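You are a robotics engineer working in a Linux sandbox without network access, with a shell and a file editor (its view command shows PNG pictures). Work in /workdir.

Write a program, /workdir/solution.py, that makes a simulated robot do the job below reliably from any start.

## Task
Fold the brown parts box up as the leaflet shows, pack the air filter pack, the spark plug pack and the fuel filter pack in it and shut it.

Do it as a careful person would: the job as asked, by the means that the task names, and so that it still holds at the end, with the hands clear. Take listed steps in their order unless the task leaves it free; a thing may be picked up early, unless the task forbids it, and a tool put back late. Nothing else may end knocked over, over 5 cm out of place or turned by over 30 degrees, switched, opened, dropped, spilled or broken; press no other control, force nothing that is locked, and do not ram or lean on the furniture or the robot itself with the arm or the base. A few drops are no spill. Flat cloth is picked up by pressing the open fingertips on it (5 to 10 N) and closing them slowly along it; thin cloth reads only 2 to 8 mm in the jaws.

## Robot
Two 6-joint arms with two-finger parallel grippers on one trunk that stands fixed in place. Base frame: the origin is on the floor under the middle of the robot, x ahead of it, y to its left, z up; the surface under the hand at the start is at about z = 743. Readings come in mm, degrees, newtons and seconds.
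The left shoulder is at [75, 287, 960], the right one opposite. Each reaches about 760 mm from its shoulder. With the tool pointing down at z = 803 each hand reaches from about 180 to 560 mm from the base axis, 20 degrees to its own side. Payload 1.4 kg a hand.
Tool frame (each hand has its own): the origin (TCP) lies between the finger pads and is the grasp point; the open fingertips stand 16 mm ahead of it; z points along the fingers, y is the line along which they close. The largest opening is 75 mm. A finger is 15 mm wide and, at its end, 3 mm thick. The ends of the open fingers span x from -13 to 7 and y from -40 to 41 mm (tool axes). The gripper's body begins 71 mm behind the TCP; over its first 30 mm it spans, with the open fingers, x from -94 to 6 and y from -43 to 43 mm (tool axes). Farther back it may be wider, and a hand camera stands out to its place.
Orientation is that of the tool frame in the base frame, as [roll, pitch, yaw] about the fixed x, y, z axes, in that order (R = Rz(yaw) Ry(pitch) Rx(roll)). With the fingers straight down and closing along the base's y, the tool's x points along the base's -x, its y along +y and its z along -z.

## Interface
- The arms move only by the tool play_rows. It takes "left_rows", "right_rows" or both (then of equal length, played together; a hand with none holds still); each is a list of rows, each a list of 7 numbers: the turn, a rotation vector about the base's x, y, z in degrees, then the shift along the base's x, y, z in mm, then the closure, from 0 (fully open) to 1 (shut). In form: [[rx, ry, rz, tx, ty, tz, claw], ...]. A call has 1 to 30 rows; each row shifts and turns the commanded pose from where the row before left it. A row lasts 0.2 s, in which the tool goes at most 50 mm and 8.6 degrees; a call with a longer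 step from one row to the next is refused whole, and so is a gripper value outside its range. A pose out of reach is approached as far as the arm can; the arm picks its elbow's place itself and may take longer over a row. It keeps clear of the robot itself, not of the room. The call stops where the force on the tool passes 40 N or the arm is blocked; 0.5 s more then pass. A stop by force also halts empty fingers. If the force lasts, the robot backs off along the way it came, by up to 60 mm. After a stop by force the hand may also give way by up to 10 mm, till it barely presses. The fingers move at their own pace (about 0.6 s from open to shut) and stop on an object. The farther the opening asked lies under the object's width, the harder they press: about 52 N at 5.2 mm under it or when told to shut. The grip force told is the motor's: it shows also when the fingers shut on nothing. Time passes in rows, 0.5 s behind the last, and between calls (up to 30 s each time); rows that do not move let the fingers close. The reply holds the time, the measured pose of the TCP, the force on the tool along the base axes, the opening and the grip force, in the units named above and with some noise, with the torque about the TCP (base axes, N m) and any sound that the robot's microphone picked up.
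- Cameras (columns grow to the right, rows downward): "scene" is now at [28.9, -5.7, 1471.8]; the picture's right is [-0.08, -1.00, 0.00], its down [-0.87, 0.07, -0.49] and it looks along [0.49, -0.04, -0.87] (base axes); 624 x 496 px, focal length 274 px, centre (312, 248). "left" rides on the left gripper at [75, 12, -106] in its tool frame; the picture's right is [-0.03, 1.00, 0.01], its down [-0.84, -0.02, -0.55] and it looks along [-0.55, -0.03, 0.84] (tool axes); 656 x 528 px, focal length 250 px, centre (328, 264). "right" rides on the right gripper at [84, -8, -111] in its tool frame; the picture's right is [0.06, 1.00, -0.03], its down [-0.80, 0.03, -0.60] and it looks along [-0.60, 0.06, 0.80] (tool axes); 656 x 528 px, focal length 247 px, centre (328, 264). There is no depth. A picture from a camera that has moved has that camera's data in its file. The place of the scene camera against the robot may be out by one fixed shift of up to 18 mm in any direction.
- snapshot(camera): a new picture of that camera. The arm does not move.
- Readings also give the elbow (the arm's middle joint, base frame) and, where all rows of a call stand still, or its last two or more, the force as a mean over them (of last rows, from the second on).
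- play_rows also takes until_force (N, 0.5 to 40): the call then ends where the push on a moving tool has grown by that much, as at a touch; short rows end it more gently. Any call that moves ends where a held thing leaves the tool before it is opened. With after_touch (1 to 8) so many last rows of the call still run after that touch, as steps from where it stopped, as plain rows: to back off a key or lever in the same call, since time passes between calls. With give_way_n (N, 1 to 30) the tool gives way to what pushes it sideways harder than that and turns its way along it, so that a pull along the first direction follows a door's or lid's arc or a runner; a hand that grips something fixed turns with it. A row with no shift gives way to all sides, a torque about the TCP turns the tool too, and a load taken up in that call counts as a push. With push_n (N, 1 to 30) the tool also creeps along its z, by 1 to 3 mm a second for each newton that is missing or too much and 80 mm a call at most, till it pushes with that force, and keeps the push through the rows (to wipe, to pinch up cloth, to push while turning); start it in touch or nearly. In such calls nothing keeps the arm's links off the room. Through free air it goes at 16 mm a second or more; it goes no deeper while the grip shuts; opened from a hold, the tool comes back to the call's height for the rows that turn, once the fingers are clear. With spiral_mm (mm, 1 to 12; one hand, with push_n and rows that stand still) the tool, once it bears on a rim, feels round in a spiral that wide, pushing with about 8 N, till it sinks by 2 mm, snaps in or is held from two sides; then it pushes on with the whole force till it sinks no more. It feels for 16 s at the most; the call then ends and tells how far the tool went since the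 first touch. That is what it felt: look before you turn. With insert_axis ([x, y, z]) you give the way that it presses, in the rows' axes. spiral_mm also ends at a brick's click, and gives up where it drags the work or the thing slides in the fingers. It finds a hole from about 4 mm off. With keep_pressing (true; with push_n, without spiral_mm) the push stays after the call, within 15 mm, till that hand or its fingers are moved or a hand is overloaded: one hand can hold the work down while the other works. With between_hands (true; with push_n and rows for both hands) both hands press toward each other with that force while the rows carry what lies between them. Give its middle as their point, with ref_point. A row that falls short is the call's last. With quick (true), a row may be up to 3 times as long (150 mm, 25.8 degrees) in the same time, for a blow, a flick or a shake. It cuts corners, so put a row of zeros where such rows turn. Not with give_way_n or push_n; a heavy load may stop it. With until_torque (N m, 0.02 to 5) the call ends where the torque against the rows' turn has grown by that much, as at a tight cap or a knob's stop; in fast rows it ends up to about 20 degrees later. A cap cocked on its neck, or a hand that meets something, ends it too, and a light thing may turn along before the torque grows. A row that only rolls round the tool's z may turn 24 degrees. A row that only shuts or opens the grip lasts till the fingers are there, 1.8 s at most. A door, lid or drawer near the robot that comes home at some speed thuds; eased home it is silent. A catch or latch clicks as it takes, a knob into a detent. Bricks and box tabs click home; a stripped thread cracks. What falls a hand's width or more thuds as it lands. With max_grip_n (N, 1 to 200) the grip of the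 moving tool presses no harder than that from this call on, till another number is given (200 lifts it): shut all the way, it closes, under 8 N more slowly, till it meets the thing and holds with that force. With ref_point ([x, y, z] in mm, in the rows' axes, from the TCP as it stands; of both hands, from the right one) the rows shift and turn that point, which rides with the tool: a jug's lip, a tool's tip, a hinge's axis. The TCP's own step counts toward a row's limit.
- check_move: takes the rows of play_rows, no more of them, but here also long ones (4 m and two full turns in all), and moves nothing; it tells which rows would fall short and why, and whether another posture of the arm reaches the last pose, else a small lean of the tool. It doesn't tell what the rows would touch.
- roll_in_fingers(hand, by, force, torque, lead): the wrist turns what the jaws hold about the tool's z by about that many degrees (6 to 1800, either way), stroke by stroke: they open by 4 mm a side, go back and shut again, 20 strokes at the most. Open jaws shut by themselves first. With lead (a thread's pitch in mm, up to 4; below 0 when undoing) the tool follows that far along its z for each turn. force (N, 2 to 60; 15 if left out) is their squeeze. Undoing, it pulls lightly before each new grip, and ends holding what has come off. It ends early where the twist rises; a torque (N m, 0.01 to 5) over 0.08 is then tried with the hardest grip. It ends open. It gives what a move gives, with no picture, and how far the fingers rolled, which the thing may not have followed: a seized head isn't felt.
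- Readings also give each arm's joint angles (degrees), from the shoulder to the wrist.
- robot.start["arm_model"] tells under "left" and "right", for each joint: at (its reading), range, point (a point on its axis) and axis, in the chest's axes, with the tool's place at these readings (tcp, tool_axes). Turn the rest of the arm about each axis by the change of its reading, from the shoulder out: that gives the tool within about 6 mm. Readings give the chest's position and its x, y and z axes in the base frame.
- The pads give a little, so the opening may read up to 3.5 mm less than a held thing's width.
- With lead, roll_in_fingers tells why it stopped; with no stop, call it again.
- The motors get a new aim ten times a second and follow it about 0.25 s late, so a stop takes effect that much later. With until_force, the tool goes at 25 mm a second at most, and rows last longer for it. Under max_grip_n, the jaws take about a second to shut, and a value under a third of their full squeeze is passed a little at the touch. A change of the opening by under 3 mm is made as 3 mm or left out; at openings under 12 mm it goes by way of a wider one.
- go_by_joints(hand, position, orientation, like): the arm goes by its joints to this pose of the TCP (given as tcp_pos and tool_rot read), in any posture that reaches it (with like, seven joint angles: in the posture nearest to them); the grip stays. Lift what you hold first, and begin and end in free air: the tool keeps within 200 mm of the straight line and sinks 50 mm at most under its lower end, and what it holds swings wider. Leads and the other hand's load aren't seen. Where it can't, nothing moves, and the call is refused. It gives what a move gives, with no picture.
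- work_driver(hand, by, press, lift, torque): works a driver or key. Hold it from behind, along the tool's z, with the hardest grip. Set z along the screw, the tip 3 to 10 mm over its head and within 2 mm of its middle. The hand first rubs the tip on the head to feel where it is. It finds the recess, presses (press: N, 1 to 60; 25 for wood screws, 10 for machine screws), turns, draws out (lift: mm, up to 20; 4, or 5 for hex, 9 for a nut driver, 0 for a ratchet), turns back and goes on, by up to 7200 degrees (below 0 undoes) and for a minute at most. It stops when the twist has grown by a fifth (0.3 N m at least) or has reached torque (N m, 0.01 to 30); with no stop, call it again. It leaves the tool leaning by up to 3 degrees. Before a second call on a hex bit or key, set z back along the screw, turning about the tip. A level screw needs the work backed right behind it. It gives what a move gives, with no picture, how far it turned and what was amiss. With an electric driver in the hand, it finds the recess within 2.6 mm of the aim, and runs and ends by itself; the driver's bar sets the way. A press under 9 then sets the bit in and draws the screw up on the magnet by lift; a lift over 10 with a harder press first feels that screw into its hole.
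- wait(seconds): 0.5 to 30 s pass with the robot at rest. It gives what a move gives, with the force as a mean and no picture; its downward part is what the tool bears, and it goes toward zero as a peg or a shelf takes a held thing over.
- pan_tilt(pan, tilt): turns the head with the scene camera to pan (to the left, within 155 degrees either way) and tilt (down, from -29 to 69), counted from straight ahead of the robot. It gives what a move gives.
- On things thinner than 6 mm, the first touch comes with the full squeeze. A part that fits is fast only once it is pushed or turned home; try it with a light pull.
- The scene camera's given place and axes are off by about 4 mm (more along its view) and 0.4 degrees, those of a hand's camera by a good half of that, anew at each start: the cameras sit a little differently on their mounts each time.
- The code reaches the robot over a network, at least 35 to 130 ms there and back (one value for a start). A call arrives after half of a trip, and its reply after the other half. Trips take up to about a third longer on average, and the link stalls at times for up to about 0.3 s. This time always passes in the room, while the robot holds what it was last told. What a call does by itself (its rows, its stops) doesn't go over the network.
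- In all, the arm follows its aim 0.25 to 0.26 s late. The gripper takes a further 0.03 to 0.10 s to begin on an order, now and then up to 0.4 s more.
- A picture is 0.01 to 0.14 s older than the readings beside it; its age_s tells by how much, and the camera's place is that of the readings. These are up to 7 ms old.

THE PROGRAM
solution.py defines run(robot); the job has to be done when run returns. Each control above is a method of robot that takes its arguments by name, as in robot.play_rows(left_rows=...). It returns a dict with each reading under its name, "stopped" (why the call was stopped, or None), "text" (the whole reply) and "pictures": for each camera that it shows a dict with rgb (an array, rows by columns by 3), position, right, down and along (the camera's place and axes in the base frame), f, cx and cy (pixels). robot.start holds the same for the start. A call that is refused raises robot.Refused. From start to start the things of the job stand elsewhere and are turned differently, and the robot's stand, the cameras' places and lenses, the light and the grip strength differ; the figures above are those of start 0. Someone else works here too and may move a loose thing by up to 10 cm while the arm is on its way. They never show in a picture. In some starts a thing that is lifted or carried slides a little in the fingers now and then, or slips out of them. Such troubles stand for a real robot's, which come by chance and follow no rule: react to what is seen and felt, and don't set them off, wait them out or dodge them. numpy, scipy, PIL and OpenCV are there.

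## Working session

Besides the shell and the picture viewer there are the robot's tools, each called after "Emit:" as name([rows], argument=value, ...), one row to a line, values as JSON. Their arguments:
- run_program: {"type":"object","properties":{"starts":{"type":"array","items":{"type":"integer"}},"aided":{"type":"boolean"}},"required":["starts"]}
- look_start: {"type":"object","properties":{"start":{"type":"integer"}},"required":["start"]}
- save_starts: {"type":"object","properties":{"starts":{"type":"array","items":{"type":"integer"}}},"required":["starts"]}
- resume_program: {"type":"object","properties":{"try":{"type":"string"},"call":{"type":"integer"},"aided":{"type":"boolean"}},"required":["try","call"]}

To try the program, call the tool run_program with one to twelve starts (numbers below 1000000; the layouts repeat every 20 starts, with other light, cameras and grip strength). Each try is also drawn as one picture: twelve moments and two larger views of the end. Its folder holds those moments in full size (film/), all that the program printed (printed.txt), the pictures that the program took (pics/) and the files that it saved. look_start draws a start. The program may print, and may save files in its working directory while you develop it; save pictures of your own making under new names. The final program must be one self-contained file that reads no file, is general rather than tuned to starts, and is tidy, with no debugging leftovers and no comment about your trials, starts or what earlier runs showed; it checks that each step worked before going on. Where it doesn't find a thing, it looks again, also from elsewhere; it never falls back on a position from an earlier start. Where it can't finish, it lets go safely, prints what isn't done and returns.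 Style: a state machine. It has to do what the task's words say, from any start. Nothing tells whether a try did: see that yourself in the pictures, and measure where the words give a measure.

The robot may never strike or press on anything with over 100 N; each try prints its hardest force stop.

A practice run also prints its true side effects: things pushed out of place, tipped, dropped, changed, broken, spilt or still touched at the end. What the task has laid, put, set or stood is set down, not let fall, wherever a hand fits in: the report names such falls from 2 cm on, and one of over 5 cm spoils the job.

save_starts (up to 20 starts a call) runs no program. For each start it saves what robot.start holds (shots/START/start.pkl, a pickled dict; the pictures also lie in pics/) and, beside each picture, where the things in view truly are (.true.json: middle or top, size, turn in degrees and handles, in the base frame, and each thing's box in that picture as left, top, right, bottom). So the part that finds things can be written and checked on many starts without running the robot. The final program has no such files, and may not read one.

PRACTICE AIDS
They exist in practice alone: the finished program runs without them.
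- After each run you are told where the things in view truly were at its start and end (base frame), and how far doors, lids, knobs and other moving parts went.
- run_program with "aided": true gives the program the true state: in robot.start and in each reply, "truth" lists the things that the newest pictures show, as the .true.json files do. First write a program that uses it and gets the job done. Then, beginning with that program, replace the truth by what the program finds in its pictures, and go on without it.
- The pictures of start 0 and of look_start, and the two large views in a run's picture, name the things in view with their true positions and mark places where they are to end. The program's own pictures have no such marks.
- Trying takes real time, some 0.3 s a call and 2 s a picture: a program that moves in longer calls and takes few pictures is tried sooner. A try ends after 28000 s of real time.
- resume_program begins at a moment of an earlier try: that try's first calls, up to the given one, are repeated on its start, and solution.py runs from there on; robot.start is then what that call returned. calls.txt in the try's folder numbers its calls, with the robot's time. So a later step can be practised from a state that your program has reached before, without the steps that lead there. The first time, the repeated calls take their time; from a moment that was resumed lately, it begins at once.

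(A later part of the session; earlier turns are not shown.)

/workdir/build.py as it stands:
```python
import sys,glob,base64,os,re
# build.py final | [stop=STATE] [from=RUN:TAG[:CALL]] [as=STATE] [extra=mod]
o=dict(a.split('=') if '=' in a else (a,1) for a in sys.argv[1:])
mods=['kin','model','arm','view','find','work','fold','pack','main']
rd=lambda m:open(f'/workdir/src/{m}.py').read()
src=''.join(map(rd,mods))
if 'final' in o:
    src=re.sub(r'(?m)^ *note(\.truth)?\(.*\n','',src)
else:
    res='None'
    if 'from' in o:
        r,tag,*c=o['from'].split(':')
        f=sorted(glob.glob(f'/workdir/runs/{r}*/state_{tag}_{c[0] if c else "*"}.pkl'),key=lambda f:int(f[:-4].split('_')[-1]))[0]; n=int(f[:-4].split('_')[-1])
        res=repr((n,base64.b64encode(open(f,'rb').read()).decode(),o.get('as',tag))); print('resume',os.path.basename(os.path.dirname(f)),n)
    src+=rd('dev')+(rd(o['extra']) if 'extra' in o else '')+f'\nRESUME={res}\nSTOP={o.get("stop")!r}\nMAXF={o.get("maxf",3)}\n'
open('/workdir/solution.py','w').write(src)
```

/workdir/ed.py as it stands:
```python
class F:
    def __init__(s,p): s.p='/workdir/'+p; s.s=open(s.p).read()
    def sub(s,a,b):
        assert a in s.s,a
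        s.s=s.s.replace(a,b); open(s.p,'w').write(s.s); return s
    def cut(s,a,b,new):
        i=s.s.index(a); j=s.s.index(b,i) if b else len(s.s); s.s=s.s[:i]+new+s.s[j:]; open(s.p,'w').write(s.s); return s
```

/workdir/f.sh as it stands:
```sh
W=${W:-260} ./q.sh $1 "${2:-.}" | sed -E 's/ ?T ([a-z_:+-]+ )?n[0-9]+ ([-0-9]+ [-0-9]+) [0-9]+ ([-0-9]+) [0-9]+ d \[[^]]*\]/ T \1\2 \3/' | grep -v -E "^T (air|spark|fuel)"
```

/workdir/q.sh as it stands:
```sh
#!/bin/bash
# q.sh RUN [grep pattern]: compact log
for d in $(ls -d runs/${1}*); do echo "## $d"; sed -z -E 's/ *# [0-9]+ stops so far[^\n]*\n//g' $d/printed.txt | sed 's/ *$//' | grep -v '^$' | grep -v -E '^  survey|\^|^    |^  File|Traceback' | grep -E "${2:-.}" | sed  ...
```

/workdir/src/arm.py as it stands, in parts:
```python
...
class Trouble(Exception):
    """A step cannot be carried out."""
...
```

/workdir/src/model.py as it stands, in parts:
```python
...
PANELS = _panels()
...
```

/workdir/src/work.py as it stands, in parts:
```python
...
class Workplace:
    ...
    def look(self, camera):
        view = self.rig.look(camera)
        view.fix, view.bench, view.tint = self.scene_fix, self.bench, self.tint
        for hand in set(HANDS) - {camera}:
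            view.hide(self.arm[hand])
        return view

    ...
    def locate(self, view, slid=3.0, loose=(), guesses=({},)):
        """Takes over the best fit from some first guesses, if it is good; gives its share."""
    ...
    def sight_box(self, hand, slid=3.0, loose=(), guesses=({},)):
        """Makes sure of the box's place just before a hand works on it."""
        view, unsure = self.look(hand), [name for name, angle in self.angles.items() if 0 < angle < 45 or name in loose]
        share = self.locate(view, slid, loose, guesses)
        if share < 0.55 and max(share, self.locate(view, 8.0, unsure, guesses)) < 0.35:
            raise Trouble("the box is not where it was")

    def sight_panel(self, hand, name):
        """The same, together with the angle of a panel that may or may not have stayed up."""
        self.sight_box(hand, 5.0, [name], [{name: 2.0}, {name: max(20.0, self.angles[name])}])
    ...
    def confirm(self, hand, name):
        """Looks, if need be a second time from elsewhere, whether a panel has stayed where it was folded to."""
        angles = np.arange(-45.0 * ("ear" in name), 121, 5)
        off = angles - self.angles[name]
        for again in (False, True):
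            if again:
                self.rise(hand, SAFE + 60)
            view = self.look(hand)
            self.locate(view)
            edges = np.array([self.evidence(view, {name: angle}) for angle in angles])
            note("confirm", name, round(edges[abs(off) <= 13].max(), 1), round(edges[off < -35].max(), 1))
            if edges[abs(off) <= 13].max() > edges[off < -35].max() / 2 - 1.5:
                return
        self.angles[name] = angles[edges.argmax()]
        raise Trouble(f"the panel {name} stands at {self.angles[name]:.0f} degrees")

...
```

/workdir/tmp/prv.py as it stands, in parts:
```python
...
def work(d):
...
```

```bash
cd /workdir; python3 - <<'E'
from ed import F
f=F('src/work.py')
f.sub("""            raise Trouble("the box is not where it was")

    def sight_panel""","""            raise Trouble("the box is not where it was")
        return view

    def sight_panel""")
f.sub('"""Makes sure of the box\'s place just before a hand works on it."""','"""Makes sure of the box\'s place just before a hand works on it; gives the picture."""')
f.sub("""            view = self.look(hand)
            self.locate(view)
            edges""","""            view = self.sight_box(hand, loose=[PANELS[name][0]] * ("ear" in name))
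            edges""")
f.sub("edges[abs(off) <= 13]","edges[abs(off - 4) <= 17]")
E
for s in 66 67 69 70 71; do W=150 ./q.sh 082_start$s '##|Trouble|T (air|spark|fuel)|sight |pick |width|lack|seek' | grep -B7 -A2 'Trouble' | cut -c1-130; done | head -120
```

```text
 seek air [484.3 -387.6] [94.8 56.6 21.9] 1.4 6
 seek spark [394.3 -156.4] [84.4 25.9 23.9] 1.8 4
 seek air [485.1 -385.1] [94.7 56.7 21.9] 1.3 6
 seek fuel [51.5 510.4] [64.1 31.8 24.4] 5.2 5
 seek spark [394 -156.6] [84.3 25.9 23.9] 1.8 4
 sight spark [392.5 -154.4] [2.6 1.5] [81.7 25.5 23.7] 1.0
 pick right (180, 10, 0)
!! Trouble clear 99 a finger has landed on the spark move_pack pick
 seek air [485 -387.6] [94.8 56.6 21.9] 1.3 6
 seek spark [411.9 -205.1] [84.7 25.9 23.9] 2.0 4
 seek fuel [50.3 510.5] [64.2 31.8 24.4] 5.2 4
 seek fuel [51.6 510 ] [64.2 31.8 24.4] 5.1 5
 seek spark [416.6 -204.9] [84.5 25.9 23.9] 1.9 4
 sight spark [408.2 -205.8] [8.4 0.9] [81.7 25.6 23.8] 1.0
 pick right (180, 0, 0)
 width 24.9 25.57075713261104
!! Trouble clear 141 the spark has slipped out of the fingers move_pack check_hold
 seek air [484.8 -387.4] [95 56.6 21.9] 1.4 6
 seek spark [408.6 -209.4] [84 25.9 23.9] 2.1 4
--
 width 24.9 25.4846072085501
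 lack 3.8 24.9
 sight spark [339.5 -99.5] [23.5 10 ] [83.4 25.7 23.8] 0.8
 seek fuel [47.1 506.2] [31.6 24.3 64.7] 7.0 3
 seek fuel [56.2 508.4] [64.1 31.8 24.4] 5.6 6
 seek fuel [55.1 509.3] [64.1 31.8 24.4] 5.5 5
 sight fuel [63.5 501.7] [11.4 22.8] [65.5 31.5 24.4] 0.5
!! Trouble pack 671 the fuel lies out of reach box_pack move_pack pick
 seek fuel [53 509.2] [64.1 31.8 24.4] 5.4 5
 seek fuel [52.3 509.1] [64.2 31.8 24.4] 4.7 5
 sight air [397 392.7] [20.1 0.4] [91.7 55.4 21.8] 0.9
 seek air [400.5 390.4] [94.9 56.7 22 ] 0.8 6
 seek spark [239.9 -332.2] [84.6 25.9 23.9] 1.2 4
 seek fuel [380.2 -320.3] [65.4 31.9 24.4] 1.0 14
 sight spark [235.5 -330 ] [4.9 0.5] [82 25.6 23.8] 1.0
 pick right (180, -10, 0)
 width 24.7 25.580750637041184
!! Trouble clear 54 the spark has slipped out of the fingers move_pack check_hold
 seek air [400.5 390.4] [94.9 56.7 22 ] 0.8 6
 seek spark [243.3 -327.8] [84.5 25.9 23.9] 1.2 4
--
 sight spark [380.2 -390.1] [21.7 10 ] [82.2 25.7 23.8] 1.0
 seek air [400.5 390.4] [94.9 56.7 22 ] 0.8 6
 seek spark [385.8 -391.4] [85 25.8 23.9] 1.1 4
 seek fuel [380.2 -320.8] [65.4 31.9 24.4] 0.9 15
 sight fuel [377.7 -320 ] [2.6 0.1] [62.6 31.5 24.2] 1.3
 pick right (0, 0, 0)
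 width 0.0 31.49908957569884
!! Trouble clear 95 the fuel is not between the fingers move_pack pick
 seek air [400.5 390.4] [94.9 56.7 22 ] 0.8 6
 seek spark [385.8 -391.3] [84.9 25.9 23.9] 1.1 4
 pick right (180, 0, 0)
 width 58.9 57.26387628764827
 lack 2.4 58.9
 sight air [399.7 -82.9] [21.2 0.8] [99 58.3 22.1] 0.8
 seek spark [571.3 481.5] [85.1 25.9 23.9] 1.3 6
 sight spark [560.8 482.2] [10.5 2.1] [81.3 25.5 23.6] 1.2
 pick left (180, 20, 0)
!! Trouble pack 509 a finger has landed on the spark box_pack move_pack pick
 seek spark [571.3 481.5] [85.1 25.9 23.9] 1.3 7
 sight spark [560.7 482.3] [10.6 1.9] [81.4 25.5 23.7] 1.1
## runs/082_start70
 seek air [452.8 266.8] [94.9 56.7 22 ] 0.8 9
 seek spark [222.3 -262.3] [83.6 25.8 23.9] 2.0 6
 seek fuel [427.9 -539.9] [65.8 31.7 24.4] 1.7 5
 sight air [448.9 267 ] [3.9 0.7] [92.1 55.6 21.8] 0.8
 pick left (0, 0, 0)
!! Trouble clear 30 a finger has landed on the air move_pack pick
 seek air [500.7 232.2] [94.8 56.8 22 ] 1.2 9
 seek spark [222.4 -262.4] [83.6 25.7 23.9] 2.1 6
 width 27.1 25.878768324933418
 lack 2.7 27.1
 sight spark [336.8 -81.8] [23.3 0.4] [87 26 24] 0.5
 seek fuel [357.6 338.6] [65.2 31.8 24.4] 2.1 8
 sight fuel [352.1 337.6] [5.6 1.2] [61.6 30.9 23.7] 1.4
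 pick left (180, 30, 0)
 width 0.0 30.92656581113419
!! Trouble pack 507 the fuel is not between the fingers box_pack move_pack pick
 seek fuel [444 326.3] [65.3 31.8 24.4] 1.9 6
 sight fuel [438.4 325.8] [5.7 3.4] [61.8 30.9 23.8] 1.4
```

```bash
cd /workdir; ./f.sh 082_start68 | grep -B5 -A4 "516 stopped" | cut -c1-200; ./f.sh 082_start62 | grep -B3 -A3 "144 stopped" | cut -c1-200; W=300 ./q.sh 082 '##|saw' | sed -E 's/.*pry ([0-9]+) ([0-9.]+) ([0-9.]+).*\{.([a-z+-]+).*/\4/; s/.*saw (-?[0-9]+).*/\1/' | tr '\n' ' ' | sed 's/## runs/\n/g'
```

```text
 lack 7.6 32.4
 sight fuel [461.5 96.9] [25.9 30 ] [66.3 31.8 24.6] 0.4
 T end 399 90 179
== wings call 509 t 716.9
 locate right 0.92 [-0.6 0.5] {}
 # 516 stopped in row 5 (right hand): the force on the tool passed its limit at 49 N (the readings are from after the stop); 
 pry 0 59.0 50.0 locate right 0.87 [-0.9 0.1] {'wing+': 16}
 saw 16 T 399 89 179 wing+=18
 locate right 0.77 [0.8 -1.5] {}
 pry 0 64.8 53.6 locate right 0.74 [-0.3 -0.5] {'wing-': 18}
 T end 368 -89 1
== sides call 139 t 212.0
 locate right 0.97 [-1 -2.3] {}
 # 144 stopped in row 4 (right hand): the force on the tool passed its limit at 40 N (the readings are from after the stop); 
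 pry 0 62.1 54.4 locate right 0.97 [-0.8 1.8] {'side+': 18}
 saw 18 T 366 -89 1 side+=18
 locate right 0.92 [-0.7 0.1] {}

/082_start61 17 19 
/082_start62 18 19 14 13 15 20 
/082_start63 
/082_start64 21 20 12 10 11 17 
/082_start65 16 20 15 14 7 25 22 
/082_start66 19 19 12 14 14 16 
/082_start67 20 14 13 14 15 15 
/082_start68 19 19 9 15 16 18 19 
/082_start69 5 4 27 11 14 13 17 20 
/082_start70 16 16 10 15 -1 -1 6 14 16 
/082_start71 20 20 9 18 12 16 18 
/082_start78 14 16 12 11 10 19 
```

```bash
cd /workdir; python3 build.py && python3 -m pyflakes solution.py 2>&1 | head -5; python3 -c "import solution"
```

```text
python3.13: No module named pyflakes
```

Emit:
run_program(starts=[72,73,74,75,76,77,79,80,81,83,94,95], aided=true)

```text
start 72: the program ran to its end; ended at 1088 s after 788 calls; force stops 1, the hardest at 40 N; side effects: none; picture: runs/083_start72/film.png
truly, at the start (base frame, mm): brown parts box middle [380.0, -7.0, 751.0], turned 16.0 degrees; air filter pack middle [324.0, -358.0, 761.0], turned 1.0 degrees; brown parts box inside top [379.0, -6.0, 753.0], turned 16.0 degrees; spark plug pack middle [443.0, -247.0, 762.0], turned -145.0 degrees; fuel filter pack middle [264.0, 397.0, 762.0], turned -62.0 degrees; brown parts box left front ear middle [291.0, -145.0, 751.0], turned to -0.0 degrees (shut 90.0, open 0.0); brown parts box back wall middle [350.0, 97.0, 751.0], turned to -0.0 degrees (shut 90.0, open 0.0); brown parts box lid middle [322.0, 196.0, 751.0], turned to 0.0 degrees (shut 90.0, open 0.0); brown parts box left back ear middle [232.0, 62.0, 751.0], turned to 0.0 degrees (shut 90.0, open 0.0); brown parts box left side middle [261.0, -41.0, 751.0], turned to 0.0 degrees (shut 90.0, open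 0.0); brown parts box front wall middle [410.0, -112.0, 751.0], turned to -0.0 degrees (shut 90.0, open 0.0); brown parts box wall top middle [418.0, -140.0, 751.0], turned to -0.0 degrees (shut 90.0, open 0.0); brown parts box inner wall middle [426.0, -169.0, 751.0], turned to -0.0 degrees (shut 90.0, open 0.0); brown parts box left lid wing middle [213.0, 168.0, 751.0], turned to 0.0 degrees (shut 90.0, open 0.0); brown parts box right back ear middle [468.0, 130.0, 751.0], turned to 0.0 degrees (shut 90.0, open 0.0); brown parts box right lid wing middle [429.0, 230.0, 751.0], turned to 0.0 degrees (shut 90.0, open 0.0)
truly, at the end (base frame, mm): brown parts box wall top middle [400.0, -153.0, 804.0], turned to 88.7 degrees (shut 90.0, open 0.0); brown parts box front wall middle [400.0, -156.0, 778.0], turned to 89.5 degrees (shut 90.0, open 0.0); brown parts box inner wall middle [400.0, -149.0, 778.0], turned to 90.6 degrees (shut 90.0, open 0.0); brown parts box left side middle [305.0, -73.0, 778.0], turned to 89.7 degrees (shut 90.0, open 0.0); brown parts box left lid wing middle [313.0, -68.0, 781.0], turned to 99.0 degrees (shut 90.0, open 0.0); brown parts box lid middle [402.0, -67.0, 801.0], turned to 94.7 degrees (shut 90.0, open 0.0)
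truly, parts that move: brown parts box left front ear turns from 90 (shut) to 0 (open) degrees: -0 at the start, -16.9 to 161.3 on the way, 89.6 at the end; brown parts box back wall turns from 90 (shut) to 0 (open) degrees: -0 at the start, -3.3 to 90.5 on the way, 87.8 at the end; brown parts box lid turns from 90 (shut) to 0 (open) degrees: 0 at the start, -1 to 94.7 on the way, 94.7 at the end; brown parts box left back ear turns from 90 (shut) to 0 (open) degrees: 0 at the start, -16.9 to 162.4 on the way, 89.6 at the end; brown parts box left side turns from 90 (shut) to 0 (open) degrees: 0 at the start, 0 to 142.4 on the way, 89.7 at the end; brown parts box front wall turns from 90 (shut) to 0 (open) degrees: -0 at the start, -0.3 to 91.1 on the way, 89.5 at the end; brown parts box wall top turns from 90 (shut) to 0 (open) degrees: -0 at the start, -1.3 to 97.1 on the way, 88.7 at the end; brown parts box inner wall turns from 90 (shut) to 0 (open) degrees: -0 at the start, -0 to 108.4 on the way, 90.6 at the end

start 73: the program ran to its end; ended at 1008 s after 719 calls; force stops 0; side effects: none; picture: runs/083_start73/film.png
truly, at the start (base frame, mm): brown parts box middle [379.0, -185.0, 750.0], turned 25.0 degrees; air filter pack middle [286.0, -506.0, 760.0], turned -24.0 degrees; brown parts box inside top [379.0, -184.0, 751.0], turned 25.0 degrees; spark plug pack middle [498.0, 286.0, 761.0], turned 152.0 degrees; fuel filter pack middle [214.0, -420.0, 760.0], turned 94.0 degrees; brown parts box lid middle [291.0, 7.0, 750.0], turned to -0.0 degrees (shut 90.0, open 0.0); brown parts box back wall middle [334.0, -87.0, 750.0], turned to -0.0 degrees (shut 90.0, open 0.0); brown parts box left lid wing middle [188.0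, -37.0, 750.0], turned to 0.0 degrees (shut 90.0, open 0.0); brown parts box left back ear middle [223.0, -139.0, 750.0], turned to 0.0 degrees (shut 90.0, open 0.0); brown parts box left side middle [268.0, -237.0, 750.0], turned to 0.0 degrees (shut 90.0, open 0.0); brown parts box lid flap middle [250.0, 96.0, 750.0], turned to 0.0 degrees (shut 90.0, open 0.0); brown parts box left front ear middle [313.0, -335.0, 750.0], turned to -0.0 degrees (shut 90.0, open 0.0); brown parts box right lid wing middle [392.0, 57.0, 750.0], turned to 0.0 degrees (shut 90.0, open 0.0); brown parts box right back ear middle [446.0, -36.0, 750.0], turned to 0.0 degrees (shut 90.0, open 0.0); brown parts box front wall middle [425.0, -284.0, 750.0], turned to -0.0 degrees (shut 90.0, open 0.0); brown parts box wall top middle [437.0, -311.0, 750.0], turned to -0.0 degrees (shut 90.0, open 0.0)
truly, at the end (base frame, mm): brown parts box wall top middle [395.0, -178.0, 803.0], turned to 90.5 degrees (shut 90.0, open 0.0); brown parts box front wall middle [394.0, -182.0, 777.0], turned to 89.5 degrees (shut 90.0, open 0.0); brown parts box inner wall middle [395.0, -175.0, 777.0], turned to 88.7 degrees (shut 90.0, open 0.0); brown parts box lid flap middle [395.0, -170.0, 776.0], turned to 86.0 degrees (shut 90.0, open 0.0); brown parts box left side middle [300.0, -97.0, 777.0], turned to 89.5 degrees (shut 90.0, open 0.0); brown parts box left lid wing middle [309.0, -93.0, 781.0], turned to 102.4 degrees (shut 90.0, open 0.0); brown parts box lid middle [397.0, -93.0, 801.0], turned to 93.8 degrees (shut 90.0, open 0.0)
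truly, parts that move: brown parts box lid turns from 90 (shut) to 0 (open) degrees: -0 at the start, -0.9 to 93.8 on the way, 93.8 at the end; brown parts box back wall turns from 90 (shut) to 0 (open) degrees: -0 at the start, -0.1 to 90.5 on the way, 87.8 at the end; brown parts box left lid wing turns from 90 (shut) to 0 (open) degrees: 0 at the start, 0 to 172 on the way, 102.4 at the end; brown parts box left back ear turns from 90 (shut) to 0 (open) degrees: 0 at the start, -18.1 to 167.5 on the way, 89.5 at the end; brown parts box left side turns from 90 (shut) to 0 (open) degrees: 0 at the start, 0 to 143 on the way, 89.5 at the end; brown parts box lid flap turns from 90 (shut) to 0 (open) degrees: 0 at the start, 0 to 130.5 on the way, 86 at the end; brown parts box left front ear turns from 90 (shut) to 0 (open) degrees: -0 at the start, -18.1 to 160 on the way, 89.6 at the end; brown parts box right lid wing turns from 90 (shut) to 0 (open) degrees: 0 at the start, 0 to 172 on the way, 101.9 at the end

start 74: the program ran to its end; ended at 994 s after 716 calls; force stops 0; side effects: none; picture: runs/083_start74/film.png
truly, at the start (base frame, mm): brown parts box middle [394.0, -10.0, 742.0], turned 3.0 degrees; air filter pack middle [302.0, -405.0, 753.0], turned -97.0 degrees; brown parts box inside top [394.0, -8.0, 744.0], turned 3.0 degrees; spark plug pack middle [470.0, -269.0, 753.0], turned -16.0 degrees; fuel filter pack middle [348.0, 380.0, 753.0], turned -24.0 degrees; brown parts box lid flap middle [377.0, 300.0, 742.0], turned to 0.0 degrees (shut 90.0, open 0.0); brown parts box inner wall middle [403.0, -177.0, 742.0], turned to -0.0 degrees (shut 90.0, open 0.0); brown parts box left front ear middle [277.0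, -124.0, 742.0], turned to -0.0 degrees (shut 90.0, open 0.0); brown parts box wall top middle [402.0, -148.0, 742.0], turned to -0.0 degrees (shut 90.0, open 0.0); brown parts box front wall middle [400.0, -118.0, 742.0], turned to -0.0 degrees (shut 90.0, open 0.0); brown parts box lid middle [382.0, 201.0, 742.0], turned to 0.0 degrees (shut 90.0, open 0.0); brown parts box left side middle [271.0, -16.0, 742.0], turned to 0.0 degrees (shut 90.0, open 0.0); brown parts box left lid wing middle [270.0, 198.0, 742.0], turned to 0.0 degrees (shut 90.0, open 0.0); brown parts box right front ear middle [523.0, -110.0, 742.0], turned to -0.0 degrees (shut 90.0, open 0.0); brown parts box right lid wing middle [495.0, 211.0, 742.0], turned to 0.0 degrees (shut 90.0, open 0.0); brown parts box right side middle [517.0, -3.0, 742.0], turned to 0.0 degrees (shut 90.0, open 0.0)
truly, at the end (base frame, mm): brown parts box wall top middle [395.0, -177.0, 796.0], turned to 88.8 degrees (shut 90.0, open 0.0); brown parts box front wall middle [395.0, -180.0, 769.0], turned to 89.5 degrees (shut 90.0, open 0.0); brown parts box inner wall middle [395.0, -173.0, 770.0], turned to 90.5 degrees (shut 90.0, open 0.0); brown parts box left side middle [299.0, -97.0, 769.0], turned to 89.7 degrees (shut 90.0, open 0.0); brown parts box left lid wing middle [308.0, -93.0, 772.0], turned to 102.6 degrees (shut 90.0, open 0.0); brown parts box lid middle [396.0, -91.0, 792.0], turned to 94.4 degrees (shut 90.0, open 0.0)
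truly, parts that move: brown parts box lid flap turns from 90 (shut) to 0 (open) degrees: 0 at the start, 0 to 125.8 on the way, 85.3 at the end; brown parts box inner wall turns from 90 (shut) to 0 (open) degrees: -0 at the start, -0 to 108.7 on the way, 90.5 at the end; brown parts box left front ear turns from 90 (shut) to 0 (open) degrees: -0 at the start, -23.9 to 157.2 on the way, 89.6 at the end; brown parts box wall top turns from 90 (shut) to 0 (open) degrees: -0 at the start, -0.1 to 97.1 on the way, 88.8 at the end; brown parts box front wall turns from 90 (shut) to 0 (open) degrees: -0 at the start, -0.1 to 90.5 on the way, 89.5 at the end; brown parts box lid turns from 90 (shut) to 0 (open) degrees: 0 at the start, -0.4 to 94.4 on the way, 94.4 at the end; brown parts box left side turns from 90 (shut) to 0 (open) degrees: 0 at the start, 0 to 145.2 on the way, 89.7 at the end; brown parts box left lid wing turns from 90 (shut) to 0 (open) degrees: 0 at the start, 0 to 172 on the way, 102.6 at the end

start 75: the program ran to its end; ended at 1114 s after 780 calls; force stops 0; side effects: none; picture: runs/083_start75/film.png
truly, at the start (base frame, mm): brown parts box middle [437.0, 137.0, 741.0], turned -156.0 degrees; air filter pack middle [510.0, -293.0, 751.0], turned -103.0 degrees; brown parts box inside top [438.0, 135.0, 742.0], turned -156.0 degrees; spark plug pack middle [555.0, 339.0, 751.0], turned 97.0 degrees; fuel filter pack middle [357.0, -278.0, 751.0], turned 117.0 degrees; brown parts box right lid wing middle [421.0, -105.0, 741.0], turned to 0.0 degrees (shut 90.0, open 0.0); brown parts box right back ear middle [368.0, -11.0, 741.0], turned to 0.0 degrees (shut 90.0, open 0.0); brown parts box right side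 middle [325.0, 87.0, 741.0], turned to 0.0 degrees (shut 90.0, open 0.0); brown parts box right front ear middle [281.0, 186.0, 741.0], turned to -0.0 degrees (shut 90.0, open 0.0); brown parts box front wall middle [393.0, 236.0, 741.0], turned to -0.0 degrees (shut 90.0, open 0.0); brown parts box wall top middle [381.0, 263.0, 741.0], turned to -0.0 degrees (shut 90.0, open 0.0); brown parts box inner wall middle [370.0, 290.0, 741.0], turned to -0.0 degrees (shut 90.0, open 0.0); brown parts box lid middle [523.0, -56.0, 741.0], turned to 0.0 degrees (shut 90.0, open 0.0); brown parts box back wall middle [481.0, 38.0, 741.0], turned to -0.0 degrees (shut 90.0, open 0.0); brown parts box lid flap middle [562.0, -146.0, 741.0], turned to 0.0 degrees (shut 90.0, open 0.0); brown parts box left side middle [550.0, 187.0, 741.0], turned to 0.0 degrees (shut 90.0, open 0.0)
truly, at the end (base frame, mm): brown parts box middle [409.0, 92.0, 741.0], turned -177.0 degrees; brown parts box wall top middle [405.0, 170.0, 794.0], turned to 87.8 degrees (shut 90.0, open 0.0); brown parts box front wall middle [405.0, 174.0, 767.0], turned to 89.5 degrees (shut 90.0, open 0.0); brown parts box inner wall middle [405.0, 166.0, 768.0], turned to 91.5 degrees (shut 90.0, open 0.0); brown parts box lid flap middle [406.0, 162.0, 769.0], turned to 86.8 degrees (shut 90.0, open 0.0); brown parts box right side middle [313.0, 86.0, 767.0], turned to 89.4 degrees (shut 90.0, open 0.0); brown parts box right lid wing middle [322.0, 83.0, 772.0], turned to 102.1 degrees (shut 90.0, open 0.0); brown parts box lid middle [410.0, 85.0, 792.0], turned to 93.1 degrees (shut 90.0, open 0.0)
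truly, parts that move: brown parts box right lid wing turns from 90 (shut) to 0 (open) degrees: 0 at the start, 0 to 172 on the way, 102.1 at the end; brown parts box right back ear turns from 90 (shut) to 0 (open) degrees: 0 at the start, -16.8 to 166.3 on the way, 89.8 at the end; brown parts box right side turns from 90 (shut) to 0 (open) degrees: 0 at the start, 0 to 142.5 on the way, 89.4 at the end; brown parts box right front ear turns from 90 (shut) to 0 (open) degrees: -0 at the start, -16.8 to 161 on the way, 89.6 at the end; brown parts box front wall turns from 90 (shut) to 0 (open) degrees: -0 at the start, -0.1 to 90.5 on the way, 89.5 at the end; brown parts box wall top turns from 90 (shut) to 0 (open) degrees: -0 at the start, -0.1 to 90.4 on the way, 87.8 at the end; brown parts box inner wall turns from 90 (shut) to 0 (open) degrees: -0 at the start, -0 to 108.8 on the way, 91.5 at the end; brown parts box lid turns from 90 (shut) to 0 (open) degrees: 0 at the start, -0.4 to 93.1 on the way, 93.1 at the end

start 76: the program ran to its end; ended at 1035 s after 745 calls; force stops 0; side effects: none; picture: runs/083_start76/film.png
truly, at the start (base frame, mm): brown parts box middle [396.0, -38.0, 733.0], turned -24.0 degrees; air filter pack middle [478.0, -304.0, 742.0], turned -108.0 degrees; brown parts box inside top [396.0, -36.0, 735.0], turned -24.0 degrees; spark plug pack middle [293.0, 371.0, 744.0], turned -75.0 degrees; fuel filter pack middle [579.0, -272.0, 743.0], turned -45.0 degrees; brown parts box left back ear middle [326.0, 110.0, 733.0], turned to 0.0 degrees (shut 90.0, open 0.0); brown parts box left side middle [283.0, 12.0, 733.0], turned to 0.0 degrees (shut 90.0, open 0.0); brown parts box inner wall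 middle [328.0, -191.0, 733.0], turned to -0.0 degrees (shut 90.0, open 0.0); brown parts box wall top middle [340.0, -164.0, 733.0], turned to -0.0 degrees (shut 90.0, open 0.0); brown parts box right front ear middle [465.0, -186.0, 733.0], turned to -0.0 degrees (shut 90.0, open 0.0); brown parts box back wall middle [439.0, 61.0, 733.0], turned to -0.0 degrees (shut 90.0, open 0.0); brown parts box front wall middle [352.0, -137.0, 733.0], turned to -0.0 degrees (shut 90.0, open 0.0); brown parts box left lid wing middle [379.0, 204.0, 733.0], turned to 0.0 degrees (shut 90.0, open 0.0); brown parts box left front ear middle [240.0, -87.0, 733.0], turned to -0.0 degrees (shut 90.0, open 0.0); brown parts box lid middle [481.0, 156.0, 733.0], turned to 0.0 degrees (shut 90.0, open 0.0); brown parts box right side middle [509.0, -87.0, 733.0], turned to 0.0 degrees (shut 90.0, open 0.0)
truly, at the end (base frame, mm): brown parts box wall top middle [388.0, -174.0, 787.0], turned to 88.5 degrees (shut 90.0, open 0.0); brown parts box front wall middle [388.0, -177.0, 760.0], turned to 89.5 degrees (shut 90.0, open 0.0); brown parts box inner wall middle [389.0, -170.0, 761.0], turned to 90.7 degrees (shut 90.0, open 0.0); brown parts box left side middle [296.0, -90.0, 760.0], turned to 89.7 degrees (shut 90.0, open 0.0); brown parts box left lid wing middle [305.0, -86.0, 763.0], turned to 102.4 degrees (shut 90.0, open 0.0); brown parts box lid middle [393.0, -89.0, 783.0], turned to 94.6 degrees (shut 90.0, open 0.0); brown parts box right lid wing middle [480.0, -96.0, 763.0], turned to 102.5 degrees (shut 90.0, open 0.0)
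truly, parts that move: brown parts box left back ear turns from 90 (shut) to 0 (open) degrees: 0 at the start, -20.4 to 161.8 on the way, 89.6 at the end; brown parts box left side turns from 90 (shut) to 0 (open) degrees: 0 at the start, 0 to 143.8 on the way, 89.7 at the end; brown parts box inner wall turns from 90 (shut) to 0 (open) degrees: -0 at the start, -0 to 108.8 on the way, 90.7 at the end; brown parts box wall top turns from 90 (shut) to 0 (open) degrees: -0 at the start, -0.1 to 97.1 on the way, 88.5 at the end; brown parts box right front ear turns from 90 (shut) to 0 (open) degrees: -0 at the start, -23.1 to 160 on the way, 89.6 at the end; brown parts box back wall turns from 90 (shut) to 0 (open) degrees: -0 at the start, -0.1 to 90.5 on the way, 87.9 at the end; brown parts box front wall turns from 90 (shut) to 0 (open) degrees: -0 at the start, -0.6 to 90.5 on the way, 89.5 at the end; brown parts box left lid wing turns from 90 (shut) to 0 (open) degrees: 0 at the start, 0 to 172 on the way, 102.4 at the end

start 77: the program ran to its end; ended at 1019 s after 753 calls; force stops 0; side effects: none; picture: runs/083_start77/film.png
truly, at the start (base frame, mm): brown parts box middle [505.0, 17.0, 745.0], turned 53.0 degrees; air filter pack middle [387.0, -386.0, 754.0], turned 50.0 degrees; brown parts box inside top [504.0, 18.0, 747.0], turned 53.0 degrees; spark plug pack middle [574.0, -274.0, 756.0], turned 158.0 degrees; fuel filter pack middle [582.0, 317.0, 755.0], turned 85.0 degrees; brown parts box left back ear middle [345.0, -16.0, 745.0], turned to 0.0 degrees (shut 90.0, open 0.0); brown parts box left side middle [431.0, -81.0, 745.0], turned to 0.0 degrees (shut 90.0, open 0.0); brown parts box lid flap middle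 [258.0, 204.0, 745.0], turned to -0.0 degrees (shut 90.0, open 0.0); brown parts box right lid wing middle [401.0, 236.0, 745.0], turned to 0.0 degrees (shut 90.0, open 0.0); brown parts box left lid wing middle [266.0, 57.0, 745.0], turned to 0.0 degrees (shut 90.0, open 0.0); brown parts box left front ear middle [517.0, -146.0, 745.0], turned to -0.0 degrees (shut 90.0, open 0.0); brown parts box back wall middle [418.0, 82.0, 745.0], turned to -0.0 degrees (shut 90.0, open 0.0); brown parts box lid middle [336.0, 144.0, 745.0], turned to -0.0 degrees (shut 90.0, open 0.0); brown parts box right back ear middle [493.0, 180.0, 745.0], turned to 0.0 degrees (shut 90.0, open 0.0); brown parts box front wall middle [591.0, -48.0, 745.0], turned to -0.0 degrees (shut 90.0, open 0.0); brown parts box wall top middle [615.0, -66.0, 745.0], turned to -0.0 degrees (shut 90.0, open 0.0)
truly, at the end (base frame, mm): brown parts box wall top middle [408.0, -156.0, 798.0], turned to 89.1 degrees (shut 90.0, open 0.0); brown parts box front wall middle [408.0, -159.0, 772.0], turned to 89.5 degrees (shut 90.0, open 0.0); brown parts box inner wall middle [408.0, -152.0, 772.0], turned to 90.2 degrees (shut 90.0, open 0.0); brown parts box left side middle [311.0, -78.0, 772.0], turned to 89.7 degrees (shut 90.0, open 0.0); brown parts box left lid wing middle [320.0, -73.0, 775.0], turned to 100.1 degrees (shut 90.0, open 0.0); brown parts box lid middle [408.0, -70.0, 795.0], turned to 94.4 degrees (shut 90.0, open 0.0)
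truly, parts that move: brown parts box left back ear turns from 90 (shut) to 0 (open) degrees: 0 at the start, -26.3 to 162 on the way, 89.5 at the end; brown parts box left side turns from 90 (shut) to 0 (open) degrees: 0 at the start, 0 to 146 on the way, 89.7 at the end; brown parts box lid flap turns from 90 (shut) to 0 (open) degrees: -0 at the start, -0 to 135.3 on the way, 85.4 at the end; brown parts box right lid wing turns from 90 (shut) to 0 (open) degrees: 0 at the start, 0 to 172 on the way, 92.3 at the end; brown parts box left lid wing turns from 90 (shut) to 0 (open) degrees: 0 at the start, 0 to 172 on the way, 100.1 at the end; brown parts box left front ear turns from 90 (shut) to 0 (open) degrees: -0 at the start, -26.3 to 161.2 on the way, 89.6 at the end; brown parts box back wall turns from 90 (shut) to 0 (open) degrees: -0 at the start, -0.5 to 90.5 on the way, 87.8 at the end; brown parts box lid turns from 90 (shut) to 0 (open) degrees: -0 at the start, -0.1 to 94.4 on the way, 94.4 at the end

start 79: the program ran to its end; ended at 340 s after 213 calls; force stops 0; side effects: none; picture: runs/083_start79/film.png
truly, at the start (base frame, mm): brown parts box middle [452.0, -132.0, 732.0], turned -39.0 degrees; air filter pack middle [517.0, 266.0, 741.0], turned -61.0 degrees; brown parts box inside top [453.0, -130.0, 733.0], turned -39.0 degrees; spark plug pack middle [562.0, -314.0, 743.0], turned 72.0 degrees; fuel filter pack middle [436.0, -462.0, 743.0], turned -67.0 degrees; brown parts box left side middle [356.0, -54.0, 732.0], turned to 0.0 degrees (shut 90.0, open 0.0); brown parts box left back ear middle [424.0, 29.0, 732.0], turned to 0.0 degrees (shut 90.0, open 0.0); brown parts box left front ear middle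 [289.0, -138.0, 732.0], turned to -0.0 degrees (shut 90.0, open 0.0); brown parts box left lid wing middle [499.0, 106.0, 732.0], turned to 0.0 degrees (shut 90.0, open 0.0); brown parts box back wall middle [520.0, -48.0, 732.0], turned to -0.0 degrees (shut 90.0, open 0.0); brown parts box front wall middle [384.0, -216.0, 732.0], turned to -0.0 degrees (shut 90.0, open 0.0); brown parts box wall top middle [365.0, -239.0, 732.0], turned to -0.0 degrees (shut 90.0, open 0.0); brown parts box inner wall middle [346.0, -262.0, 732.0], turned to -0.0 degrees (shut 90.0, open 0.0); brown parts box lid middle [585.0, 32.0, 732.0], turned to 0.0 degrees (shut 90.0, open 0.0); brown parts box right side middle [548.0, -209.0, 732.0], turned to 0.0 degrees (shut 90.0, open 0.0); brown parts box right front ear middle [480.0, -293.0, 732.0], turned to -0.0 degrees (shut 90.0, open 0.0)
truly, at the end (base frame, mm): brown parts box middle [391.0, -91.0, 732.0], turned -10.0 degrees; air filter pack middle [485.0, 349.0, 741.0], turned 1.0 degrees; brown parts box inside top [391.0, -90.0, 733.0], turned -10.0 degrees; spark plug pack middle [414.0, -368.0, 743.0], turned 1.0 degrees; fuel filter pack middle [436.0, -462.0, 743.0], turned -67.0 degrees; brown parts box lid middle [429.0, 117.0, 732.0], turned to 0.0 degrees (shut 90.0, open 0.0); brown parts box inner wall middle [361.0, -256.0, 732.0], turned to 0.0 degrees (shut 90.0, open 0.0); brown parts box lid flap middle [447.0, 213.0, 732.0], turned to 0.0 degrees (shut 90.0, open 0.0); brown parts box wall top middle [366.0, -227.0, 732.0], turned to -0.0 degrees (shut 90.0, open 0.0); brown parts box front wall middle [372.0, -198.0, 732.0], turned to -0.0 degrees (shut 90.0, open 0.0); brown parts box right front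 ear middle [493.0, -219.0, 732.0], turned to 0.0 degrees (shut 90.0, open 0.0); brown parts box left lid wing middle [319.0, 140.0, 732.0], turned to 0.1 degrees (shut 90.0, open 0.0); brown parts box right lid wing middle [540.0, 100.0, 732.0], turned to 0.1 degrees (shut 90.0, open 0.0); brown parts box back wall middle [410.0, 15.0, 732.0], turned to 0.0 degrees (shut 90.0, open 0.0); brown parts box right side middle [512.0, -113.0, 732.0], turned to 0.0 degrees (shut 90.0, open 0.0); brown parts box left front ear middle [251.0, -175.0, 732.0], turned to 0.0 degrees (shut 90.0, open 0.0)
truly, parts that move: brown parts box left side turns from 90 (shut) to 0 (open) degrees: 0 at the start, 0 to 0 on the way, 0 at the end; brown parts box left back ear turns from 90 (shut) to 0 (open) degrees: 0 at the start, 0 to 0 on the way, 0 at the end; brown parts box left front ear turns from 90 (shut) to 0 (open) degrees: -0 at the start, -0 to -0 on the way, 0 at the end; brown parts box left lid wing turns from 90 (shut) to 0 (open) degrees: 0 at the start, 0 to 0.1 on the way, 0.1 at the end; brown parts box back wall turns from 90 (shut) to 0 (open) degrees: -0 at the start, -0 to -0 on the way, 0 at the end; brown parts box front wall turns from 90 (shut) to 0 (open) degrees: -0 at the start, -0 to -0 on the way, -0 at the end; brown parts box wall top turns from 90 (shut) to 0 (open) degrees: -0 at the start, -0.1 to -0 on the way, -0 at the end; brown parts box inner wall turns from 90 (shut) to 0 (open) degrees: -0 at the start, -0 to 0.1 on the way, 0 at the end

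start 80: the program ran to its end; ended at 988 s after 734 calls; force stops 0; side effects: none; picture: runs/083_start80/film.png
truly, at the start (base frame, mm): brown parts box middle [376.0, -61.0, 744.0], turned 11.0 degrees; air filter pack middle [496.0, 367.0, 753.0], turned 2.0 degrees; brown parts box inside top [376.0, -60.0, 746.0], turned 11.0 degrees; spark plug pack middle [508.0, -373.0, 756.0], turned -12.0 degrees; fuel filter pack middle [581.0, -200.0, 754.0], turned -77.0 degrees; brown parts box lid middle [338.0, 147.0, 744.0], turned to 0.0 degrees (shut 90.0, open 0.0); brown parts box back wall middle [356.0, 45.0, 744.0], turned to -0.0 degrees (shut 90.0, open 0.0); brown parts box left lid wing middle [226.0, 129.0, 744.0], turned to 0.0 degrees (shut 90.0, open 0.0); brown parts box left back ear middle [236.0, 22.0, 744.0], turned to 0.0 degrees (shut 90.0, open 0.0); brown parts box left front ear middle [275.0, -189.0, 744.0], turned to -0.0 degrees (shut 90.0, open 0.0); brown parts box left side middle [255.0, -84.0, 744.0], turned to 0.0 degrees (shut 90.0, open 0.0); brown parts box lid flap middle [320.0, 243.0, 744.0], turned to 0.0 degrees (shut 90.0, open 0.0); brown parts box front wall middle [396.0, -168.0, 744.0], turned to -0.0 degrees (shut 90.0, open 0.0); brown parts box right lid wing middle [448.0, 170.0, 744.0], turned to 0.0 degrees (shut 90.0, open 0.0); brown parts box wall top middle [401.0, -197.0, 744.0], turned to -0.0 degrees (shut 90.0, open 0.0); brown parts box inner wall middle [407.0, -226.0, 744.0], turned to -0.0 degrees (shut 90.0, open 0.0)
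truly, at the end (base frame, mm): brown parts box wall top middle [388.0, -167.0, 797.0], turned to 88.1 degrees (shut 90.0, open 0.0); brown parts box front wall middle [388.0, -170.0, 771.0], turned to 89.5 degrees (shut 90.0, open 0.0); brown parts box inner wall middle [388.0, -163.0, 771.0], turned to 91.1 degrees (shut 90.0, open 0.0); brown parts box left side middle [295.0, -84.0, 771.0], turned to 89.7 degrees (shut 90.0, open 0.0); brown parts box left lid wing middle [304.0, -80.0, 774.0], turned to 101.9 degrees (shut 90.0, open 0.0); brown parts box lid middle [392.0, -81.0, 794.0], turned to 94.6 degrees (shut 90.0, open 0.0)
truly, parts that move: brown parts box lid turns from 90 (shut) to 0 (open) degrees: 0 at the start, -0.1 to 94.6 on the way, 94.6 at the end; brown parts box back wall turns from 90 (shut) to 0 (open) degrees: -0 at the start, -0.1 to 90.5 on the way, 87.8 at the end; brown parts box left lid wing turns from 90 (shut) to 0 (open) degrees: 0 at the start, 0 to 172 on the way, 101.9 at the end; brown parts box left back ear turns from 90 (shut) to 0 (open) degrees: 0 at the start, -19.1 to 162 on the way, 89.6 at the end; brown parts box left front ear turns from 90 (shut) to 0 (open) degrees: -0 at the start, -19.1 to 159.6 on the way, 89.6 at the end; brown parts box left side turns from 90 (shut) to 0 (open) degrees: 0 at the start, 0 to 143.4 on the way, 89.7 at the end; brown parts box lid flap turns from 90 (shut) to 0 (open) degrees: 0 at the start, 0 to 119.1 on the way, 85.2 at the end; brown parts box front wall turns from 90 (shut) to 0 (open) degrees: -0 at the start, -0.6 to 90.5 on the way, 89.5 at the end

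start 81: the program ran to its end; ended at 1003 s after 699 calls; force stops 1, the hardest at 40 N; side effects: none; picture: runs/083_start81/film.png
truly, at the start (base frame, mm): brown parts box middle [324.0, -103.0, 734.0], turned 2.0 degrees; air filter pack middle [324.0, -352.0, 743.0], turned 176.0 degrees; brown parts box inside top [324.0, -101.0, 735.0], turned 2.0 degrees; spark plug pack middle [484.0, -377.0, 745.0], turned -32.0 degrees; fuel filter pack middle [420.0, 356.0, 744.0], turned -130.0 degrees; brown parts box lid middle [318.0, 109.0, 734.0], turned to 0.0 degrees (shut 90.0, open 0.0); brown parts box back wall middle [321.0, 6.0, 734.0], turned to -0.0 degrees (shut 90.0, open 0.0); brown parts box right lid wing middle [430.0, 115.0, 734.0], turned to 0.0 degrees (shut 90.0, open 0.0); brown parts box inner wall middle [328.0, -270.0, 734.0], turned to -0.0 degrees (shut 90.0, open 0.0); brown parts box left lid wing middle [205.0, 109.0, 734.0], turned to 0.0 degrees (shut 90.0, open 0.0); brown parts box lid flap middle [315.0, 207.0, 734.0], turned to 0.0 degrees (shut 90.0, open 0.0); brown parts box right back ear middle [444.0, 8.0, 734.0], turned to 0.0 degrees (shut 90.0, open 0.0); brown parts box wall top middle [327.0, -241.0, 734.0], turned to -0.0 degrees (shut 90.0, open 0.0); brown parts box left back ear middle [198.0, 2.0, 734.0], turned to 0.0 degrees (shut 90.0, open 0.0); brown parts box front wall middle [327.0, -211.0, 734.0], turned to -0.0 degrees (shut 90.0, open 0.0); brown parts box right front ear middle [450.0, -207.0, 734.0], turned to -0.0 degrees (shut 90.0, open 0.0)
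truly, at the end (base frame, mm): brown parts box wall top middle [392.0, -172.0, 787.0], turned to 88.9 degrees (shut 90.0, open 0.0); brown parts box front wall middle [392.0, -176.0, 761.0], turned to 89.5 degrees (shut 90.0, open 0.0); brown parts box inner wall middle [392.0, -168.0, 761.0], turned to 90.3 degrees (shut 90.0, open 0.0); brown parts box left side middle [298.0, -90.0, 761.0], turned to 89.7 degrees (shut 90.0, open 0.0); brown parts box left lid wing middle [303.0, -86.0, 763.0], turned to 90.5 degrees (shut 90.0, open 0.0); brown parts box lid middle [395.0, -87.0, 784.0], turned to 94.5 degrees (shut 90.0, open 0.0)
truly, parts that move: brown parts box lid turns from 90 (shut) to 0 (open) degrees: 0 at the start, -0.5 to 94.5 on the way, 94.5 at the end; brown parts box back wall turns from 90 (shut) to 0 (open) degrees: -0 at the start, -1.7 to 90.5 on the way, 87.9 at the end; brown parts box right lid wing turns from 90 (shut) to 0 (open) degrees: 0 at the start, 0 to 172 on the way, 92.4 at the end; brown parts box inner wall turns from 90 (shut) to 0 (open) degrees: -0 at the start, -0 to 109.3 on the way, 90.3 at the end; brown parts box left lid wing turns from 90 (shut) to 0 (open) degrees: 0 at the start, 0 to 172 on the way, 90.5 at the end; brown parts box lid flap turns from 90 (shut) to 0 (open) degrees: 0 at the start, 0 to 119.3 on the way, 85.3 at the end; brown parts box right back ear turns from 90 (shut) to 0 (open) degrees: 0 at the start, -27.9 to 172 on the way, 89.4 at the end; brown parts box wall top turns from 90 (shut) to 0 (open) degrees: -0 at the start, -1 to 97.2 on the way, 88.9 at the end

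start 83: the program ran to its end; ended at 1088 s after 825 calls; force stops 0; side effects: none; picture: runs/083_start83/film.png
truly, at the start (base frame, mm): brown parts box middle [356.0, 110.0, 736.0], turned 2.0 degrees; air filter pack middle [517.0, -268.0, 746.0], turned -11.0 degrees; brown parts box inside top [356.0, 112.0, 738.0], turned 2.0 degrees; spark plug pack middle [203.0, 450.0, 747.0], turned 28.0 degrees; fuel filter pack middle [347.0, -137.0, 747.0], turned -49.0 degrees; brown parts box left front ear middle [238.0, -2.0, 736.0], turned to -0.0 degrees (shut 90.0, open 0.0); brown parts box inner wall middle [363.0, -57.0, 736.0], turned to -0.0 degrees (shut 90.0, open 0.0); brown parts box wall top middle [362.0, -28.0, 736.0], turned to -0.0 degrees (shut 90.0, open 0.0); brown parts box front wall middle [360.0, 2.0, 736.0], turned to -0.0 degrees (shut 90.0, open 0.0); brown parts box left side middle [233.0, 105.0, 736.0], turned to 0.0 degrees (shut 90.0, open 0.0); brown parts box back wall middle [351.0, 219.0, 736.0], turned to -0.0 degrees (shut 90.0, open 0.0); brown parts box left back ear middle [228.0, 213.0, 736.0], turned to 0.0 degrees (shut 90.0, open 0.0); brown parts box right front ear middle [483.0, 8.0, 736.0], turned to -0.0 degrees (shut 90.0, open 0.0); brown parts box lid middle [347.0, 322.0, 736.0], turned to 0.0 degrees (shut 90.0, open 0.0); brown parts box left lid wing middle [234.0, 320.0, 736.0], turned to 0.0 degrees (shut 90.0, open 0.0); brown parts box right back ear middle [474.0, 223.0, 736.0], turned to 0.0 degrees (shut 90.0, open 0.0)
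truly, at the end (base frame, mm): brown parts box wall top middle [400.0, -166.0, 790.0], turned to 88.4 degrees (shut 90.0, open 0.0); brown parts box front wall middle [400.0, -169.0, 763.0], turned to 89.5 degrees (shut 90.0, open 0.0); brown parts box inner wall middle [400.0, -162.0, 764.0], turned to 90.8 degrees (shut 90.0, open 0.0); brown parts box lid flap middle [400.0, -157.0, 764.0], turned to 86.5 degrees (shut 90.0, open 0.0); brown parts box left side middle [305.0, -85.0, 763.0], turned to 89.5 degrees (shut 90.0, open 0.0); brown parts box left lid wing middle [314.0, -81.0, 768.0], turned to 101.9 degrees (shut 90.0, open 0.0); brown parts box lid middle [402.0, -80.0, 788.0], turned to 93.3 degrees (shut 90.0, open 0.0)
truly, parts that move: brown parts box left front ear turns from 90 (shut) to 0 (open) degrees: -0 at the start, -19.9 to 158.8 on the way, 89.6 at the end; brown parts box inner wall turns from 90 (shut) to 0 (open) degrees: -0 at the start, -0 to 108.5 on the way, 90.8 at the end; brown parts box wall top turns from 90 (shut) to 0 (open) degrees: -0 at the start, -0.1 to 98 on the way, 88.4 at the end; brown parts box front wall turns from 90 (shut) to 0 (open) degrees: -0 at the start, -0.1 to 90.5 on the way, 89.5 at the end; brown parts box left side turns from 90 (shut) to 0 (open) degrees: 0 at the start, 0 to 143.7 on the way, 89.5 at the end; brown parts box back wall turns from 90 (shut) to 0 (open) degrees: -0 at the start, -0.2 to 90.5 on the way, 87.9 at the end; brown parts box left back ear turns from 90 (shut) to 0 (open) degrees: 0 at the start, -19.9 to 163.4 on the way, 89.7 at the end; brown parts box right front ear turns from 90 (shut) to 0 (open) degrees: -0 at the start, -17.1 to 158.4 on the way, 89.6 at the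 end

start 94: the program ran to its end; ended at 975 s after 708 calls; force stops 0; side effects: none; picture: runs/083_start94/film.png
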